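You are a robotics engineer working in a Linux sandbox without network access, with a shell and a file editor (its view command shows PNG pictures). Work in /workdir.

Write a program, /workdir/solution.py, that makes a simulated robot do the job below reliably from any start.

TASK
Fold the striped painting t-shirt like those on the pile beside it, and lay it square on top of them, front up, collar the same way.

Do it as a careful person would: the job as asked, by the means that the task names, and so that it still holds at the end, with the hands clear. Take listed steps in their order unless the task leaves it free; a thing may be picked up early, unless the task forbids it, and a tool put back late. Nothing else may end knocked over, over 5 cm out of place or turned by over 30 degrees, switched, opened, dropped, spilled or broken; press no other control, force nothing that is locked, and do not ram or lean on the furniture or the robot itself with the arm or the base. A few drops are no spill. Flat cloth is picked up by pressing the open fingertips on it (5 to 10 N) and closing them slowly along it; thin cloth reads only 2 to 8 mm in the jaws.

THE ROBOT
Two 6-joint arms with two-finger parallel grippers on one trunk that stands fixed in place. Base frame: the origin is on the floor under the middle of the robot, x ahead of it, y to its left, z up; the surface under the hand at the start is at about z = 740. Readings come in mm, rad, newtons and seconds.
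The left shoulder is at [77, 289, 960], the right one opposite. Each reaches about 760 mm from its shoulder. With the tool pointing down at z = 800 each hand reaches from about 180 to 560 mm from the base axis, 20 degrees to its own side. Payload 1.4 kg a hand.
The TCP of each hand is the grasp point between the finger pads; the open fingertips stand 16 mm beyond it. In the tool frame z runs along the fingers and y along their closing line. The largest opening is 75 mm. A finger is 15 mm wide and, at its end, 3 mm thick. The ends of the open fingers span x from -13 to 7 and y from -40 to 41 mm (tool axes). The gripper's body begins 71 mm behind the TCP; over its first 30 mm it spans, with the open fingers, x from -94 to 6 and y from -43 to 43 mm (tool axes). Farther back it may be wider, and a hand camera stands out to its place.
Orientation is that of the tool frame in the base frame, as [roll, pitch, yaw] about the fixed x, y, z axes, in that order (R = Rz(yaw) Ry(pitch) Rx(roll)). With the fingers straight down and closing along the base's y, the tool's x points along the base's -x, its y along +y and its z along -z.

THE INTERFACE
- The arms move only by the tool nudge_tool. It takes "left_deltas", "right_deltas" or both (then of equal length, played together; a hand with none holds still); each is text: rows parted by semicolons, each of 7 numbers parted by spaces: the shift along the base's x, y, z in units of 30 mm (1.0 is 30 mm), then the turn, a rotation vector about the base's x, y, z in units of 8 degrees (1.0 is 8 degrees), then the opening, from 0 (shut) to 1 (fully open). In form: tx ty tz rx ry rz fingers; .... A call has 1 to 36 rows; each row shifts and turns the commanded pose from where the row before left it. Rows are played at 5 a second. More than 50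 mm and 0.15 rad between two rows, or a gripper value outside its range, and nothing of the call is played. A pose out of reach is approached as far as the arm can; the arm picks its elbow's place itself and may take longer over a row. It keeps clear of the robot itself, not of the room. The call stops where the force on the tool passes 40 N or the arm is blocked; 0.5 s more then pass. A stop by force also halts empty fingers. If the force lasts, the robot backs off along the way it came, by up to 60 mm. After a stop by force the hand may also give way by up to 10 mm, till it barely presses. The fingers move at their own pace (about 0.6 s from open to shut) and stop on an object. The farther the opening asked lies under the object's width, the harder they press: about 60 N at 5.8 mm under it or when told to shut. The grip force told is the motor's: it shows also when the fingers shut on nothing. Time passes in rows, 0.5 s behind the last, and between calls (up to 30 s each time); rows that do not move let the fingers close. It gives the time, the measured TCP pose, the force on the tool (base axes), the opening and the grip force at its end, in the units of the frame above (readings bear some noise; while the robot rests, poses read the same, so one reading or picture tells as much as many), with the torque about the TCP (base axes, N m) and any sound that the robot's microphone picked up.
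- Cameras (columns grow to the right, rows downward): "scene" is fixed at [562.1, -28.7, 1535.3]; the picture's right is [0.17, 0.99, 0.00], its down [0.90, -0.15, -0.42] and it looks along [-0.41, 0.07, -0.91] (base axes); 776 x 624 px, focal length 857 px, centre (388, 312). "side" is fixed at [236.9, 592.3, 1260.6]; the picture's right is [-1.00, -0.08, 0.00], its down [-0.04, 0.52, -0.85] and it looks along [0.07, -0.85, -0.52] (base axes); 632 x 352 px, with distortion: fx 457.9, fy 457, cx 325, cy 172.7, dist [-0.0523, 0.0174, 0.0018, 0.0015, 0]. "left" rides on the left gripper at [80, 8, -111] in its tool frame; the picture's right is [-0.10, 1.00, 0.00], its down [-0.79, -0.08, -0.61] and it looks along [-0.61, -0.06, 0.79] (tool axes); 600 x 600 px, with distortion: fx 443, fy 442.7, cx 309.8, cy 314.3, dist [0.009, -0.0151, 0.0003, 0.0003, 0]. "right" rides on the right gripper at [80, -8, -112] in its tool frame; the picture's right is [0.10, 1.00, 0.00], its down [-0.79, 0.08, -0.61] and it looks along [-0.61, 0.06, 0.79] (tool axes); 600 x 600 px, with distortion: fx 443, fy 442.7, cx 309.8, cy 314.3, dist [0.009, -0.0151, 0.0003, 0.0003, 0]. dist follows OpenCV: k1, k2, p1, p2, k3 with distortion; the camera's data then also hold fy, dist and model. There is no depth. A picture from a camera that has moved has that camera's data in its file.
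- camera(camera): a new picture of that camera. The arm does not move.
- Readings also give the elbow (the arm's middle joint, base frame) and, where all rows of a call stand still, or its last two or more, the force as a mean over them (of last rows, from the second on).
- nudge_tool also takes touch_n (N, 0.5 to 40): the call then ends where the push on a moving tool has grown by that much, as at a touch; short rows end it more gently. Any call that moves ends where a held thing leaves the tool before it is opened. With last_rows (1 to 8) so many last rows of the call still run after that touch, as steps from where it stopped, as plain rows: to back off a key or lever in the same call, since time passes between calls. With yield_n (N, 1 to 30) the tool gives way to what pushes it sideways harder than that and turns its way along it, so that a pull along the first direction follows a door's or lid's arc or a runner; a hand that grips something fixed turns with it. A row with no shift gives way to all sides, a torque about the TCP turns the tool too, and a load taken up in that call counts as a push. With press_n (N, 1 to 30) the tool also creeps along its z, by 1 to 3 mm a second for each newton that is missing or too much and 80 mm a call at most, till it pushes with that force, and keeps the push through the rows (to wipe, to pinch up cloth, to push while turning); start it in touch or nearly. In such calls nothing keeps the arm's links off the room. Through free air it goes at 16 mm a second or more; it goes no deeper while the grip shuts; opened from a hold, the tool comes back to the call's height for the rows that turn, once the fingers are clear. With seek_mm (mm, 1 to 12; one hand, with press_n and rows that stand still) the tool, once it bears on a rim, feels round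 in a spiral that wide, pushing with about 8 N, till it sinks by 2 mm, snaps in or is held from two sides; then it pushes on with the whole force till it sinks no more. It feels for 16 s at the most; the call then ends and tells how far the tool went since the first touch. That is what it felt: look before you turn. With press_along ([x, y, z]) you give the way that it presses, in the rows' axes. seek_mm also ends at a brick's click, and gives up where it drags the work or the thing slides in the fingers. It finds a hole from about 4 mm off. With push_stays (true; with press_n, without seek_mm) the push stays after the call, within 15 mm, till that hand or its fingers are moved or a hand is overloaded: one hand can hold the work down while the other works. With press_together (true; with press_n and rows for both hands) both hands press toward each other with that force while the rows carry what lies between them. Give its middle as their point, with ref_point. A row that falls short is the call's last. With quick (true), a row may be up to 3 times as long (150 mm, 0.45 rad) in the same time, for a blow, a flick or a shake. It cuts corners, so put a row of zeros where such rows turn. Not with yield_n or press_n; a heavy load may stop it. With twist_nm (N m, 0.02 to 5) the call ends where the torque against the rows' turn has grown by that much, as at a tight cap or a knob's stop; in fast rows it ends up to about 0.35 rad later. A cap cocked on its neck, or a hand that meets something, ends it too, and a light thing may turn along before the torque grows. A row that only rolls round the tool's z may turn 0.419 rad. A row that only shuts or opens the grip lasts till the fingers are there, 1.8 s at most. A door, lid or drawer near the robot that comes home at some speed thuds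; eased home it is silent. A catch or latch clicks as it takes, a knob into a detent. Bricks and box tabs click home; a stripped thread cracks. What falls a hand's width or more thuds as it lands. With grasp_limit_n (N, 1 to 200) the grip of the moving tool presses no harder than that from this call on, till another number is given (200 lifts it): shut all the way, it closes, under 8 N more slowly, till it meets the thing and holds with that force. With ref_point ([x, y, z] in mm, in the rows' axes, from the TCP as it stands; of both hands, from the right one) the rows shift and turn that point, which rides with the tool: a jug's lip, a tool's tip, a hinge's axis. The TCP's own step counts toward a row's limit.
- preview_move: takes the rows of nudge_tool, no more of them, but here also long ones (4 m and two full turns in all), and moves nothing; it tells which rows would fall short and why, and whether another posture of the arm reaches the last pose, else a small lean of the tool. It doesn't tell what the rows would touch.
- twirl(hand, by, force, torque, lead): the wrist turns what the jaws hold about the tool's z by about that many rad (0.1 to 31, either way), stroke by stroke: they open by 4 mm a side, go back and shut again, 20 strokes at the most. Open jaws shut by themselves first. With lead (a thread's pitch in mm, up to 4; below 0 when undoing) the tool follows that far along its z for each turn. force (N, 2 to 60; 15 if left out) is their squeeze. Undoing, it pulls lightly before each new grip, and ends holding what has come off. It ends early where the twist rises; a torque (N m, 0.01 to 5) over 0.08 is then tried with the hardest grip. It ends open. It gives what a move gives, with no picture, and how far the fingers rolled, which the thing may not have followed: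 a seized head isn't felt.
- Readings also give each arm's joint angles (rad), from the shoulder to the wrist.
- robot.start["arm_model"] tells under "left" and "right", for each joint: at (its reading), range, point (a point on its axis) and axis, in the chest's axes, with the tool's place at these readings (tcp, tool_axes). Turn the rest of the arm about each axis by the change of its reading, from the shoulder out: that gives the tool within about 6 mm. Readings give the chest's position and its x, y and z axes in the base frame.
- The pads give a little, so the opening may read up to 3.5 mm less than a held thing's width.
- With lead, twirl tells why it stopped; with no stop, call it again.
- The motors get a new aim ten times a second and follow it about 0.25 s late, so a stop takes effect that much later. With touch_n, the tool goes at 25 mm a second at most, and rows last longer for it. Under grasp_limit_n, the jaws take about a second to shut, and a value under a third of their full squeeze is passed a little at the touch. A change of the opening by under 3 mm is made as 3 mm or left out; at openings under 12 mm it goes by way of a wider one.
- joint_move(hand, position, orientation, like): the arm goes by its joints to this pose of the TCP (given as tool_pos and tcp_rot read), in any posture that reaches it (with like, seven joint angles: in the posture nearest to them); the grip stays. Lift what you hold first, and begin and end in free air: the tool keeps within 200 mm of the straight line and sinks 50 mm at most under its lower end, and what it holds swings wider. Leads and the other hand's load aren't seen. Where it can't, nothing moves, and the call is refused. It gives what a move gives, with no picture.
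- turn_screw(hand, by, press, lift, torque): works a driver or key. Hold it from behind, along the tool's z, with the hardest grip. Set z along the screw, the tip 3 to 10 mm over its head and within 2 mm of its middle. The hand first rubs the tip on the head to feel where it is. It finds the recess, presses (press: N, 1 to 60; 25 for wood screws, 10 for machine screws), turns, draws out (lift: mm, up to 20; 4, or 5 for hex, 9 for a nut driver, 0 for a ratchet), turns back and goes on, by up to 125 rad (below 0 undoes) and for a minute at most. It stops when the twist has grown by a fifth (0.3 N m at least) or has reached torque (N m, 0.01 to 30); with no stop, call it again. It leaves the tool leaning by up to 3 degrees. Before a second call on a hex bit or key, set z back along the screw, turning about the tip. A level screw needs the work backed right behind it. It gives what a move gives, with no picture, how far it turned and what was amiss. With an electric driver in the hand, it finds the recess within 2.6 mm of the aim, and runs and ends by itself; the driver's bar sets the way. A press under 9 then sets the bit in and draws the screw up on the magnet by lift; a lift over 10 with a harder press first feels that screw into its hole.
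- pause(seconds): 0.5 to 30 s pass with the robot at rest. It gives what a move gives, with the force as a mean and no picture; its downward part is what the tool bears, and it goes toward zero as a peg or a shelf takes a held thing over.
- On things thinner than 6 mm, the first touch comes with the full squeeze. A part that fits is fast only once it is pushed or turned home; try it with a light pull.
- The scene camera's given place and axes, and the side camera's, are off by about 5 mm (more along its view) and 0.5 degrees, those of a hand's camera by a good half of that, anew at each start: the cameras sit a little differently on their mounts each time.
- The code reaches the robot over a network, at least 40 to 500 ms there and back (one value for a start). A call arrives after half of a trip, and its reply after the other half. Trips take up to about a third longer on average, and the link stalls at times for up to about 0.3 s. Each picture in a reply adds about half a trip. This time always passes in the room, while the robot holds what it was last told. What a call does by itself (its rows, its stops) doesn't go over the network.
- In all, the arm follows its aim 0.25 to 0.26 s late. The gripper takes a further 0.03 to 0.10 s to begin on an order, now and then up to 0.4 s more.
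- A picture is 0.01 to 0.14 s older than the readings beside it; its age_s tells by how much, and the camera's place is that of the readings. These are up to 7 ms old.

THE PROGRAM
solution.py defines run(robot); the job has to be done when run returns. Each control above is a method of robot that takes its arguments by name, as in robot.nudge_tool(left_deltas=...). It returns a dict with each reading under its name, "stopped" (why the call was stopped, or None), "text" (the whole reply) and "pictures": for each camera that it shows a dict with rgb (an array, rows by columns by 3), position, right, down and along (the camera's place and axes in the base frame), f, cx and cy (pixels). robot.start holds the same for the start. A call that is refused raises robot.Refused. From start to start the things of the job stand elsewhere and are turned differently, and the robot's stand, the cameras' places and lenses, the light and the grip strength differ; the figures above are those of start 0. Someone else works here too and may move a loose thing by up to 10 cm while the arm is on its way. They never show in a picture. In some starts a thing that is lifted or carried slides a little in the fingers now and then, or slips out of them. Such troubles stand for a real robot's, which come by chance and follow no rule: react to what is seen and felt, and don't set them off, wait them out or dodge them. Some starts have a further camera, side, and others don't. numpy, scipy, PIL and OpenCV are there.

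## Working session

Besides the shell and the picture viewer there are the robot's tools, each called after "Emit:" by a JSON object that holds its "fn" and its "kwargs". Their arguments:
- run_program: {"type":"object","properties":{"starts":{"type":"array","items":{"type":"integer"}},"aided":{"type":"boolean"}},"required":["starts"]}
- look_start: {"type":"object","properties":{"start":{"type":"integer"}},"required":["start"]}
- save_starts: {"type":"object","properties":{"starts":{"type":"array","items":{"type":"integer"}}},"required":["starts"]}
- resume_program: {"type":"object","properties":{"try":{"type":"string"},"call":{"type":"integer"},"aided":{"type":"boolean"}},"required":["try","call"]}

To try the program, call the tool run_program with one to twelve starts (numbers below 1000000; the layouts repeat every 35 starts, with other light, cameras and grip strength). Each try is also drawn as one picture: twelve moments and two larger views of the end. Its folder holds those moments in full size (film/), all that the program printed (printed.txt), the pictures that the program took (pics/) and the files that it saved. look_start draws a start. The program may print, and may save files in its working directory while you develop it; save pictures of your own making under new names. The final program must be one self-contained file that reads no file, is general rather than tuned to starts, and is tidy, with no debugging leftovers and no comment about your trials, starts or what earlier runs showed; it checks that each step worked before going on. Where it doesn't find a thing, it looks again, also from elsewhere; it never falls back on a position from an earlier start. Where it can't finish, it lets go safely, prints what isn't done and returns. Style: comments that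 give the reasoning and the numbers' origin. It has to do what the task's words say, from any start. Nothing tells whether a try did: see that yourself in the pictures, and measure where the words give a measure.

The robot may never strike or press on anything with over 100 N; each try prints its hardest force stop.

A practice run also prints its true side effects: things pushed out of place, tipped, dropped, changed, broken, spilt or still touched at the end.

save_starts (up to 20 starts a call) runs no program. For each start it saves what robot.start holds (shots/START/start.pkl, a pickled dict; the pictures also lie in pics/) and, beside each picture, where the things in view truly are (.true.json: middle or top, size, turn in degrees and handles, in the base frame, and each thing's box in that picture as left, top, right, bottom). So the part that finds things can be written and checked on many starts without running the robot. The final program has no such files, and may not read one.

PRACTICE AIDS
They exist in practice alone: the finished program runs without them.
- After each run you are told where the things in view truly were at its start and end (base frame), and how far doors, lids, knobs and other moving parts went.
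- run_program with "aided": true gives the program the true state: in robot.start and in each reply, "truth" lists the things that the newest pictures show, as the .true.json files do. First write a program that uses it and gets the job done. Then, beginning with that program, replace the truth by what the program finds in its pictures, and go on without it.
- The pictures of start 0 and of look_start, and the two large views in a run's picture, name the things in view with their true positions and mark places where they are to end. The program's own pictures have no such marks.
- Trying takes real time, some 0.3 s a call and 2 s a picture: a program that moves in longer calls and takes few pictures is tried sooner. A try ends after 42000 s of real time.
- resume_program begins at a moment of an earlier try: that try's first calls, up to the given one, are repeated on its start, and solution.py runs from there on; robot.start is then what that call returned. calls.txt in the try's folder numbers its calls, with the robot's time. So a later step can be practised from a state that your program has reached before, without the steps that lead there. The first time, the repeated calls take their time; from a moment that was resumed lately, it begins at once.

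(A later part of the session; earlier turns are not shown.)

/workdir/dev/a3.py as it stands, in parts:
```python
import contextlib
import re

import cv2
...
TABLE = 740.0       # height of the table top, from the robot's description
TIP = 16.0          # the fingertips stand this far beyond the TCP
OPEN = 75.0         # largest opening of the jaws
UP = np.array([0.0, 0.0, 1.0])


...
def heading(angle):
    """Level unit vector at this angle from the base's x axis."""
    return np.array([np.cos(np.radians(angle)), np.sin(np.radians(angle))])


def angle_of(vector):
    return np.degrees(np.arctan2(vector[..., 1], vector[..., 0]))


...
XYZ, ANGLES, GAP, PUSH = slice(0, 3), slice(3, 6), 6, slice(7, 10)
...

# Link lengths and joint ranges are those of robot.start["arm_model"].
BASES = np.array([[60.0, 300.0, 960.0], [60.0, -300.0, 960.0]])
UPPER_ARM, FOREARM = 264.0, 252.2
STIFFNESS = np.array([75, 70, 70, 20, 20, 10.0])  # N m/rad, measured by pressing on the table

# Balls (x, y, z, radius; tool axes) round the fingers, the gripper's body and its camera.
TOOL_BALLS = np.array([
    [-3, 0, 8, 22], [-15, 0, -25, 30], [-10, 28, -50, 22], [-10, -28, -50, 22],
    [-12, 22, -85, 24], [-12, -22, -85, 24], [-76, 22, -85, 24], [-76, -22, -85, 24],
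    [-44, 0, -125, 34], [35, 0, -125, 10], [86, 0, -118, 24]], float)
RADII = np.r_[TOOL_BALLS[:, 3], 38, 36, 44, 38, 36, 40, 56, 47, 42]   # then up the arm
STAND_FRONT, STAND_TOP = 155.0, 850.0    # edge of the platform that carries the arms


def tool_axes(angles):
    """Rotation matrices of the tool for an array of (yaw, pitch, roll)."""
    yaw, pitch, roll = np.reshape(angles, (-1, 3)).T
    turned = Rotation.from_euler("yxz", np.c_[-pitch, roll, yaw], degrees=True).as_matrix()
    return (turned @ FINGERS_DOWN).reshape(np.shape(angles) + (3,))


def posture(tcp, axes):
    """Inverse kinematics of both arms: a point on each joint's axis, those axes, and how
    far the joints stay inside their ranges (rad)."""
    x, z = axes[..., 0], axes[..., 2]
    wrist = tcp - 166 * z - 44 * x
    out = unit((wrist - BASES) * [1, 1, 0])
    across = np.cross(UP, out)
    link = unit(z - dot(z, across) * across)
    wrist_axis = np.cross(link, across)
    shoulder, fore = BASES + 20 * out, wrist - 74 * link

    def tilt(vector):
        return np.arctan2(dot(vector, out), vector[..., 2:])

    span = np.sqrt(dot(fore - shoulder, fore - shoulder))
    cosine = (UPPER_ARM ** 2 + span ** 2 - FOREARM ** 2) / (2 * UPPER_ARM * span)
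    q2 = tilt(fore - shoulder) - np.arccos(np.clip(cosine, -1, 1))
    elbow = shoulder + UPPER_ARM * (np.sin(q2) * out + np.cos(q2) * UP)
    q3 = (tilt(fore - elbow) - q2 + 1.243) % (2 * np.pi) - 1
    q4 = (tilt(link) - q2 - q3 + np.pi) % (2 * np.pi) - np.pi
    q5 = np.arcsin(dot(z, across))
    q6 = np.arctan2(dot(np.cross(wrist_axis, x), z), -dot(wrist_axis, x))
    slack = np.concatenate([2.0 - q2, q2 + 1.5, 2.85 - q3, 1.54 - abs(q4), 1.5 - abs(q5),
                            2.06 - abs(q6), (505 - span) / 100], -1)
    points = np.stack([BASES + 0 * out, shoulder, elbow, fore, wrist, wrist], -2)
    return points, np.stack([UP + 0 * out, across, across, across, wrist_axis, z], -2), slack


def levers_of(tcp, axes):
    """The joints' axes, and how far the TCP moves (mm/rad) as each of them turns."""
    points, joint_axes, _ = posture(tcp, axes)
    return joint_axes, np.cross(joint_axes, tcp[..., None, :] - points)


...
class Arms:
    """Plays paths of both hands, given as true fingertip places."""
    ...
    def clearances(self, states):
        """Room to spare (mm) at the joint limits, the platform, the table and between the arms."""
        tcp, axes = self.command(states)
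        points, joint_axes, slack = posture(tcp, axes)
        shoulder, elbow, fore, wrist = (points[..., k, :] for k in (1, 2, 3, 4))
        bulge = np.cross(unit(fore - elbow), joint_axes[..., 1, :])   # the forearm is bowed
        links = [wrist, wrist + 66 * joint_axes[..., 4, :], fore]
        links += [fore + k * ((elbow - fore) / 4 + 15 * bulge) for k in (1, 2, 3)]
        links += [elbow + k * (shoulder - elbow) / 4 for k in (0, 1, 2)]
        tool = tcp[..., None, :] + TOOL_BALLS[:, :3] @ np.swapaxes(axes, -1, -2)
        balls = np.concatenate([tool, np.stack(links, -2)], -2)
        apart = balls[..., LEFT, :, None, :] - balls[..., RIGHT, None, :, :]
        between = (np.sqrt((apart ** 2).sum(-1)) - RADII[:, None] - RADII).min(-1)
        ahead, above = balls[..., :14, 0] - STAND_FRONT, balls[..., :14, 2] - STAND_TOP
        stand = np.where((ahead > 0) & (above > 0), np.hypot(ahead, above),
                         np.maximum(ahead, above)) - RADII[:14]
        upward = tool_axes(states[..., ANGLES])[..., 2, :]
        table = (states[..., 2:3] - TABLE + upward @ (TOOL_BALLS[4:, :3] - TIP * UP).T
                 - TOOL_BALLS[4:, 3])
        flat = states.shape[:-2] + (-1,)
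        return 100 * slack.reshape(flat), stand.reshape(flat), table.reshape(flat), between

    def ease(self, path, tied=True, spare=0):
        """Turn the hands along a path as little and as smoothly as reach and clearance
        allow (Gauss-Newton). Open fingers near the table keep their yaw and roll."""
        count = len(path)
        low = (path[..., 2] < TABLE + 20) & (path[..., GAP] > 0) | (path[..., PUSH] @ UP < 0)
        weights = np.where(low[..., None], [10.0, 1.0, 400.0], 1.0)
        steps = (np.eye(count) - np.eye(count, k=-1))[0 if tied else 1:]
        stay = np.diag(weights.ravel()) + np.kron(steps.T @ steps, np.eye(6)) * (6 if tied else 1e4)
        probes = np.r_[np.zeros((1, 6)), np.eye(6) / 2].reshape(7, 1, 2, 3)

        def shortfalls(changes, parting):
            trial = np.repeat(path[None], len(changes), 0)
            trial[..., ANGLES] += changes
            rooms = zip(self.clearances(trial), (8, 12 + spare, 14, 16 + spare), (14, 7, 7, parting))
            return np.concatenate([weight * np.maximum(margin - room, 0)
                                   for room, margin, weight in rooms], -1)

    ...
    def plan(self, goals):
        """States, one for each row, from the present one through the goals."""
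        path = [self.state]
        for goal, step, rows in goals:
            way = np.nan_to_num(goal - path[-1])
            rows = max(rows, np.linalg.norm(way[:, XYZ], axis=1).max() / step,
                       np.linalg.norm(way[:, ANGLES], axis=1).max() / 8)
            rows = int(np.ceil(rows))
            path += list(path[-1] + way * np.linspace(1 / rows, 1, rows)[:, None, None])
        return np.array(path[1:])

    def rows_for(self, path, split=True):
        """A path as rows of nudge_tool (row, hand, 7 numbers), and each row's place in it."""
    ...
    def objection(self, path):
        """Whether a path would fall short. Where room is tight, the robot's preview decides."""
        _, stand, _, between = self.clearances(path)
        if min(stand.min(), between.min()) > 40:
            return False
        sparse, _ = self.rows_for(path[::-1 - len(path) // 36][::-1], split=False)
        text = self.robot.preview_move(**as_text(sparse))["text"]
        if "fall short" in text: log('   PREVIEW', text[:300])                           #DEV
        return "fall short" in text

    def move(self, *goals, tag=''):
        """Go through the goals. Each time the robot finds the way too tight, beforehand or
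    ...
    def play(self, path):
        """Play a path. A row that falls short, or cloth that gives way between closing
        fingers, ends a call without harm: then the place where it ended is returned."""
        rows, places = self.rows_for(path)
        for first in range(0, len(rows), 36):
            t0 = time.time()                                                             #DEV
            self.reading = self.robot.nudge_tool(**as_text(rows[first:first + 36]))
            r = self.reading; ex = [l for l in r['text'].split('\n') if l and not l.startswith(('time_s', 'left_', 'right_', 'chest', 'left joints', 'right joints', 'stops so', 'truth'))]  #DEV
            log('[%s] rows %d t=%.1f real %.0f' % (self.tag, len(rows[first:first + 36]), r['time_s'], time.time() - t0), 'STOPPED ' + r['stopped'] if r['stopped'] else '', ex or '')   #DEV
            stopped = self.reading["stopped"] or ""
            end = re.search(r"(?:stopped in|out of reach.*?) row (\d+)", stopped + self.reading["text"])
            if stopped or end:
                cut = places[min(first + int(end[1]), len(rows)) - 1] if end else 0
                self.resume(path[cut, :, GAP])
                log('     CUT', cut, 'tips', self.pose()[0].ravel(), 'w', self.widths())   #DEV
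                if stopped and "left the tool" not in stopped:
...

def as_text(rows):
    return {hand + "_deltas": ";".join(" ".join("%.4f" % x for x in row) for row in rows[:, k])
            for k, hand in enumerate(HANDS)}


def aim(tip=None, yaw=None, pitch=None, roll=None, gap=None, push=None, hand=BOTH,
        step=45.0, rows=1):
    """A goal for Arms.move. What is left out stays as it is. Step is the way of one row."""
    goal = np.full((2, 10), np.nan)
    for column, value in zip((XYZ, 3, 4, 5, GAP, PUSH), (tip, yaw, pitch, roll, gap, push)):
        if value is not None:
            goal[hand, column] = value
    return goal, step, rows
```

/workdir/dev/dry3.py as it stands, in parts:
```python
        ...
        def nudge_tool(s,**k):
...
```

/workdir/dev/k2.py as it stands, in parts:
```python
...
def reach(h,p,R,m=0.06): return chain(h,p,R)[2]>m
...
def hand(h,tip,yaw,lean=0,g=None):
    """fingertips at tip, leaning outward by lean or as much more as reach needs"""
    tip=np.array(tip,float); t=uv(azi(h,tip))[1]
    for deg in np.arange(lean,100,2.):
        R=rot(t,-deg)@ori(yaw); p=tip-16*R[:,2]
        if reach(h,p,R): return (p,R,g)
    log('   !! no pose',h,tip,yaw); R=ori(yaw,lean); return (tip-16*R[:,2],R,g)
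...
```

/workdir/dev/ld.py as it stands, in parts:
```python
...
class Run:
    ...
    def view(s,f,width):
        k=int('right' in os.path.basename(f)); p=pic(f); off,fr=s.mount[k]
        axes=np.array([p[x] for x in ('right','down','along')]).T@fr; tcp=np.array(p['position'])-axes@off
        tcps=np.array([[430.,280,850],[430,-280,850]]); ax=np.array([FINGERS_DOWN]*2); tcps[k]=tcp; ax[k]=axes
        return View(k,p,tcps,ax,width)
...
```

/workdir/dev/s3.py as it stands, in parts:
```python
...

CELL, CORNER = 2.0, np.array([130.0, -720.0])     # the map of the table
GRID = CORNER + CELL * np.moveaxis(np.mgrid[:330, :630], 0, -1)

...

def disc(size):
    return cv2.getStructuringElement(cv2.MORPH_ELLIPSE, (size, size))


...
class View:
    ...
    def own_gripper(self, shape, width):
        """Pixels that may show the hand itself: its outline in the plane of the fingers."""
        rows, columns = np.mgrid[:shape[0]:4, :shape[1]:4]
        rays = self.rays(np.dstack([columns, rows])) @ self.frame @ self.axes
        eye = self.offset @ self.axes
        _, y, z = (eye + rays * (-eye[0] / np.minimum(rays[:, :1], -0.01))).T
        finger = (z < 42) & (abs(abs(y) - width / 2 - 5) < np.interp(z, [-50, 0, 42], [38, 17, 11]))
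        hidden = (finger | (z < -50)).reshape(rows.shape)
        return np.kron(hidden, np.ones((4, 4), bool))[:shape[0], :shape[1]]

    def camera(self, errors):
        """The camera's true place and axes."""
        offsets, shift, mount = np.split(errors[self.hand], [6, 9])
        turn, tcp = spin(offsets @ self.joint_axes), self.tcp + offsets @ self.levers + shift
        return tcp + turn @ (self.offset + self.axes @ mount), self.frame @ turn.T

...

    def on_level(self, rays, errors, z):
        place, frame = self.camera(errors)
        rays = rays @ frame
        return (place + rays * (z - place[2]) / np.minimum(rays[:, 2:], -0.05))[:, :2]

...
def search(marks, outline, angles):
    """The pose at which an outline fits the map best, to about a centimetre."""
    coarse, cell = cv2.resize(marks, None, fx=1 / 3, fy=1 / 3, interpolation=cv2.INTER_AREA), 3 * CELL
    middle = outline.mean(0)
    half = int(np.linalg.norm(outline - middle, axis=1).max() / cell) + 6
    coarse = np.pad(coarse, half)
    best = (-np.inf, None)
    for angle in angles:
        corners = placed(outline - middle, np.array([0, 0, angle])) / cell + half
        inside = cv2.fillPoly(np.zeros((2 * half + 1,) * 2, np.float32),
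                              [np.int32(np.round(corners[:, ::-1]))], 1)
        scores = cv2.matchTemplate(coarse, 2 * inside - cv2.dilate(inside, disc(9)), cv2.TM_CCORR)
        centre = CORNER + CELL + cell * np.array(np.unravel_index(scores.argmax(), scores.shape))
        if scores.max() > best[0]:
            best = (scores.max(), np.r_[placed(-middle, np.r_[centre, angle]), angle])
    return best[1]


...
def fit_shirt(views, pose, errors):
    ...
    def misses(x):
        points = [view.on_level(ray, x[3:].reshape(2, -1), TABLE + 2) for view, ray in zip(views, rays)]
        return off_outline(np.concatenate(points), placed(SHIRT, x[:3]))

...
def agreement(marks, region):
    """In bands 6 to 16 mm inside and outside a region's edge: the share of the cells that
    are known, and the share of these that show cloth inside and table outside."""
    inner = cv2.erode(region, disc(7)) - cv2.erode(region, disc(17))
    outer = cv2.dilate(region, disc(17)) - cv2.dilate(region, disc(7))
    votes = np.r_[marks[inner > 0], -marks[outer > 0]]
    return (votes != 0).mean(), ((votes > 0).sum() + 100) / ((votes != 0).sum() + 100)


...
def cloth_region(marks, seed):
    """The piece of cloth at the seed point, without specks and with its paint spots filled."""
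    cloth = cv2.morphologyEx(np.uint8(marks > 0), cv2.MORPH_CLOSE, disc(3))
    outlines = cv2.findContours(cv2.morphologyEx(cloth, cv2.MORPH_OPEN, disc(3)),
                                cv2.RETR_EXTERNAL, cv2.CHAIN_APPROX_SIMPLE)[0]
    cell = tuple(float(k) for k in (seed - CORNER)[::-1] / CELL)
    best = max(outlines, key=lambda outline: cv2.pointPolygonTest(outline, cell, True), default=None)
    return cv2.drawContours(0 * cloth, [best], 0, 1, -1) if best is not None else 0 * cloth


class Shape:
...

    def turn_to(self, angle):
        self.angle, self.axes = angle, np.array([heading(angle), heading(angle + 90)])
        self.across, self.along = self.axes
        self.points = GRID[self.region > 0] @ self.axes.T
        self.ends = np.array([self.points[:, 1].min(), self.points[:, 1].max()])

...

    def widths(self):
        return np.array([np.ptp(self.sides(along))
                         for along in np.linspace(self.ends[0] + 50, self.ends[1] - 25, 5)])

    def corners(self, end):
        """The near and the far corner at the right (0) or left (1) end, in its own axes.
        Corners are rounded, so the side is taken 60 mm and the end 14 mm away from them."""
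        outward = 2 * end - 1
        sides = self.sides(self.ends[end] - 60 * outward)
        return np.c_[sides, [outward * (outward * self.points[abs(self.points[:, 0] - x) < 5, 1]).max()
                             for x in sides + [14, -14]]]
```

```bash
cd /workdir && cp dev/a3.py dev/a4.py && cp dev/s3.py dev/s4.py && cp dev/f9.py dev/f10.py && python3 - <<'EOF'
def edit(p,pairs):
    s=open(p).read()
    for a,b in pairs:
        assert s.count(a)==1,(p,s.count(a),a)
        s=s.replace(a,b)
    open(p,'w').write(s)

edit('dev/a4.py',[
('''import contextlib
import re
''','''"""Fold a t-shirt like those on the pile beside it, and lay it square on top of them.

1. The hand cameras find the flat shirt and the pile. The shirt's outline, seen in several
   postures, also tells how far each hand truly is from its readings.
2. Both hands lift the shirt by one fold line and lay it down face down, that side folded in.
3. They fold the other side in, which leaves a strip as wide as the pile.
4. Cloth stays square only between two hands, and the left one does not reach the pile. So
   the pile is slid in line with the strip.
5. The strip is drawn on to the pile by its shoulders and folded in half there. A finished
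   packet would crumple where it is pinched, and leave its lowest layers behind.
6. The pile is slid back to where it stood.
"""
import contextlib
import re
'''),
('''OPEN = 75.0         # largest opening of the jaws''','''OPEN = 75.0         # largest opening of the jaws, as described'''),
('''def angle_of(vector):
''','''def angle_of(vector):
    """The reverse of heading."""
'''),
('''# Balls (x, y, z, radius; tool axes) round the fingers, the gripper's body and its camera.
''','''# Balls (x, y, z, radius; tool axes) round the fingers, the gripper's body and its camera,
# from the robot's description. The radii up the arm are judged from pictures.
'''),
('''RADII = np.r_[TOOL_BALLS[:, 3], 38, 36, 44, 38, 36, 40, 56, 47, 42]   # then up the arm
STAND_FRONT, STAND_TOP = 155.0, 850.0    # edge of the platform that carries the arms
''','''RADII = np.r_[TOOL_BALLS[:, 3], 38, 36, 44, 38, 36, 40, 56, 47, 42]
FINGER_BALLS, HAND_BALLS = 4, 14         # so many of them make the fingers, and the whole hand
STAND_FRONT, STAND_TOP = 155.0, 850.0    # edge of the platform that carries the arms
'''),
('''        ahead, above = balls[..., :14, 0] - STAND_FRONT, balls[..., :14, 2] - STAND_TOP
        stand = np.where((ahead > 0) & (above > 0), np.hypot(ahead, above),
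                         np.maximum(ahead, above)) - RADII[:14]
        upward = tool_axes(states[..., ANGLES])[..., 2, :]
        table = (states[..., 2:3] - TABLE + upward @ (TOOL_BALLS[4:, :3] - TIP * UP).T
                 - TOOL_BALLS[4:, 3])
''','''        hand, body = balls[..., :HAND_BALLS, :], TOOL_BALLS[FINGER_BALLS:]
        ahead, above = hand[..., 0] - STAND_FRONT, hand[..., 2] - STAND_TOP
        stand = np.where((ahead > 0) & (above > 0), np.hypot(ahead, above),
                         np.maximum(ahead, above)) - RADII[:HAND_BALLS]
        upward = tool_axes(states[..., ANGLES])[..., 2, :]
        table = states[..., 2:3] - TABLE + upward @ (body[:, :3] - TIP * UP).T - body[:, 3]
'''),
('''        """Room to spare (mm) at the joint limits, the platform, the table and between the arms."""''',
 '''        """Room left at the joint limits (0.01 rad), and to the platform, the table and the
        other arm (mm)."""'''),
('''        """Turn the hands along a path as little and as smoothly as reach and clearance
        allow (Gauss-Newton). Open fingers near the table keep their yaw and roll."""
        count = len(path)
''','''        """Turn the hands along a path as little and as smoothly as reach and clearance
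        allow (Gauss-Newton). A tied path goes on from the present state; one that is not
        is turned all alike."""
        count = len(path)
        # Open or pressing fingers near the table keep their yaw, and above all their roll.
'''),
('''            rooms = zip(self.clearances(trial), (8, 12 + spare, 14, 16 + spare), (14, 7, 7, parting))
''','''            # The margins cover the centimetre by which the soft arms miss their aim.
            margins = (8, 12 + spare, 14, 16 + spare)
            rooms = zip(self.clearances(trial), margins, (14, 7, 7, parting))
'''),
('''        """States, one for each row, from the present one through the goals."""''',
 '''        """States, one for each row, from the present one through the goals. A row turns by
        8 degrees at most."""'''),
('''        sparse, _ = self.rows_for(path[::-1 - len(path) // 36][::-1], split=False)
''','''        # The preview takes long rows, but no more of them than a move does.
        sparse, _ = self.rows_for(path[::-1 - len(path) // CALL_ROWS][::-1], split=False)
'''),
('''        for first in range(0, len(rows), 36):''','''        for first in range(0, len(rows), CALL_ROWS):'''),
('''as_text(rows[first:first + 36]))
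            r = ''','''as_text(rows[first:first + CALL_ROWS]))
            r = '''),
('''UP = np.array([0.0, 0.0, 1.0])
''','''CALL_ROWS = 36      # most rows of one call
UP = np.array([0.0, 0.0, 1.0])
'''),
('''            end = re.search(r"(?:stopped in|out of reach.*?) row (\\d+)", stopped + self.reading["text"])
''','''            end = re.search(r"(?:stopped in|out of reach.*?) row (\\d+)",
                            stopped + self.reading["text"])
'''),
('''def as_text(rows):
''','''def as_text(rows):
    """Rows as the arguments of nudge_tool."""
'''),
('''    """A goal for Arms.move. What is left out stays as it is. Step is the way of one row."""''',
 '''    """A goal for Arms.move. What is left out stays as it is. Step is the longest way of
    one row (0.2 s), and rows is the least number of them."""'''),
('''    points, joint_axes, _ = posture(tcp, axes)
''','''    points, joint_axes, _ = posture(tcp, axes)
'''),
('''    far the joints stay inside their ranges (rad)."""
''','''    far the joints stay inside their ranges (rad). Lengths and ranges are those of
    robot.start["arm_model"]."""
'''),
('''# Link lengths and joint ranges are those of robot.start["arm_model"].
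BASES = np.array([[60.0, 300.0, 960.0], [60.0, -300.0, 960.0]])
UPPER_ARM, FOREARM = 264.0, 252.2
''','''BASES = np.array([[60.0, 300.0, 960.0], [60.0, -300.0, 960.0]])   # on the first joints' axes
UPPER_ARM, FOREARM = 264.0, 252.2
'''),
])

edit('dev/s4.py',[
('''CELL, CORNER = 2.0, np.array([130.0, -720.0])     # the map of the table
''','''# The map of the table: cells of 2 mm over all that the hands can see.
CELL, CORNER = 2.0, np.array([130.0, -720.0])
'''),
('''def disc(size):
''','''def disc(size):
    """A round brush, this many cells or pixels wide."""
'''),
('''        """Pixels that may show the hand itself: its outline in the plane of the fingers."""''',
 '''        """Pixels that may show the hand itself: its outline in the plane of the fingers,
        with a margin."""'''),
('''    def on_level(self, rays, errors, z):
''','''    def on_level(self, rays, errors, z):
        """Where rays meet the level z."""
'''),
('''    coarse, cell = cv2.resize(marks, None, fx=1 / 3, fy=1 / 3, interpolation=cv2.INTER_AREA), 3 * CELL
    middle = outline.mean(0)
''','''    coarse = cv2.resize(marks, None, fx=1 / 3, fy=1 / 3, interpolation=cv2.INTER_AREA)
    cell, middle = 3 * CELL, outline.mean(0)
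'''),
('''        scores = cv2.matchTemplate(''','''        # Cloth counts inside the outline, and table in a band round it.
        scores = cv2.matchTemplate('''),
('''        points = [view.on_level(ray, x[3:].reshape(2, -1), TABLE + 2) for view, ray in zip(views, rays)]
''','''        trial = x[3:].reshape(2, -1)
        points = [view.on_level(ray, trial, TABLE + 2) for view, ray in zip(views, rays)]
'''),
('''    are known, and the share of these that show cloth inside and table outside."""''',
 '''    are known, and the share of these that show cloth inside and table outside. A few
    cells alone cannot outweigh what is expected."""'''),
('''    best = max(outlines, key=lambda outline: cv2.pointPolygonTest(outline, cell, True), default=None)
''','''    best = max(outlines, key=lambda line: cv2.pointPolygonTest(line, cell, True), default=None)
'''),
('''    def turn_to(self, angle):
''','''    def turn_to(self, angle):
        """Set its own axes, and its cells and its two ends in these."""
'''),
('''    def widths(self):
        return np.array([np.ptp''','''    def widths(self):
        """Its width at five places from the shoulders to the hem."""
        return np.array([np.ptp'''),
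('''        return np.c_[sides, [outward * (outward * self.points[abs(self.points[:, 0] - x) < 5, 1]).max()
                             for x in sides + [14, -14]]]
''','''        lines = [self.points[abs(self.points[:, 0] - x) < 5, 1] for x in sides + [14, -14]]
        return np.c_[sides, [line.max() if end else line.min() for line in lines]]
'''),
])
EOF
grep -n "" dev/f10.py | sed -n '24,30p'
```

```text
24:# --------------------------------------------------------------------------------------
25:# Looking
26:# --------------------------------------------------------------------------------------
27:
28:def pair(middle, z, angle, span):
29:    """Places for both hands, the left one on the side that the angle points to."""
30:    return at(middle + np.outer([0.5, -0.5], span * heading(angle)), z)
```

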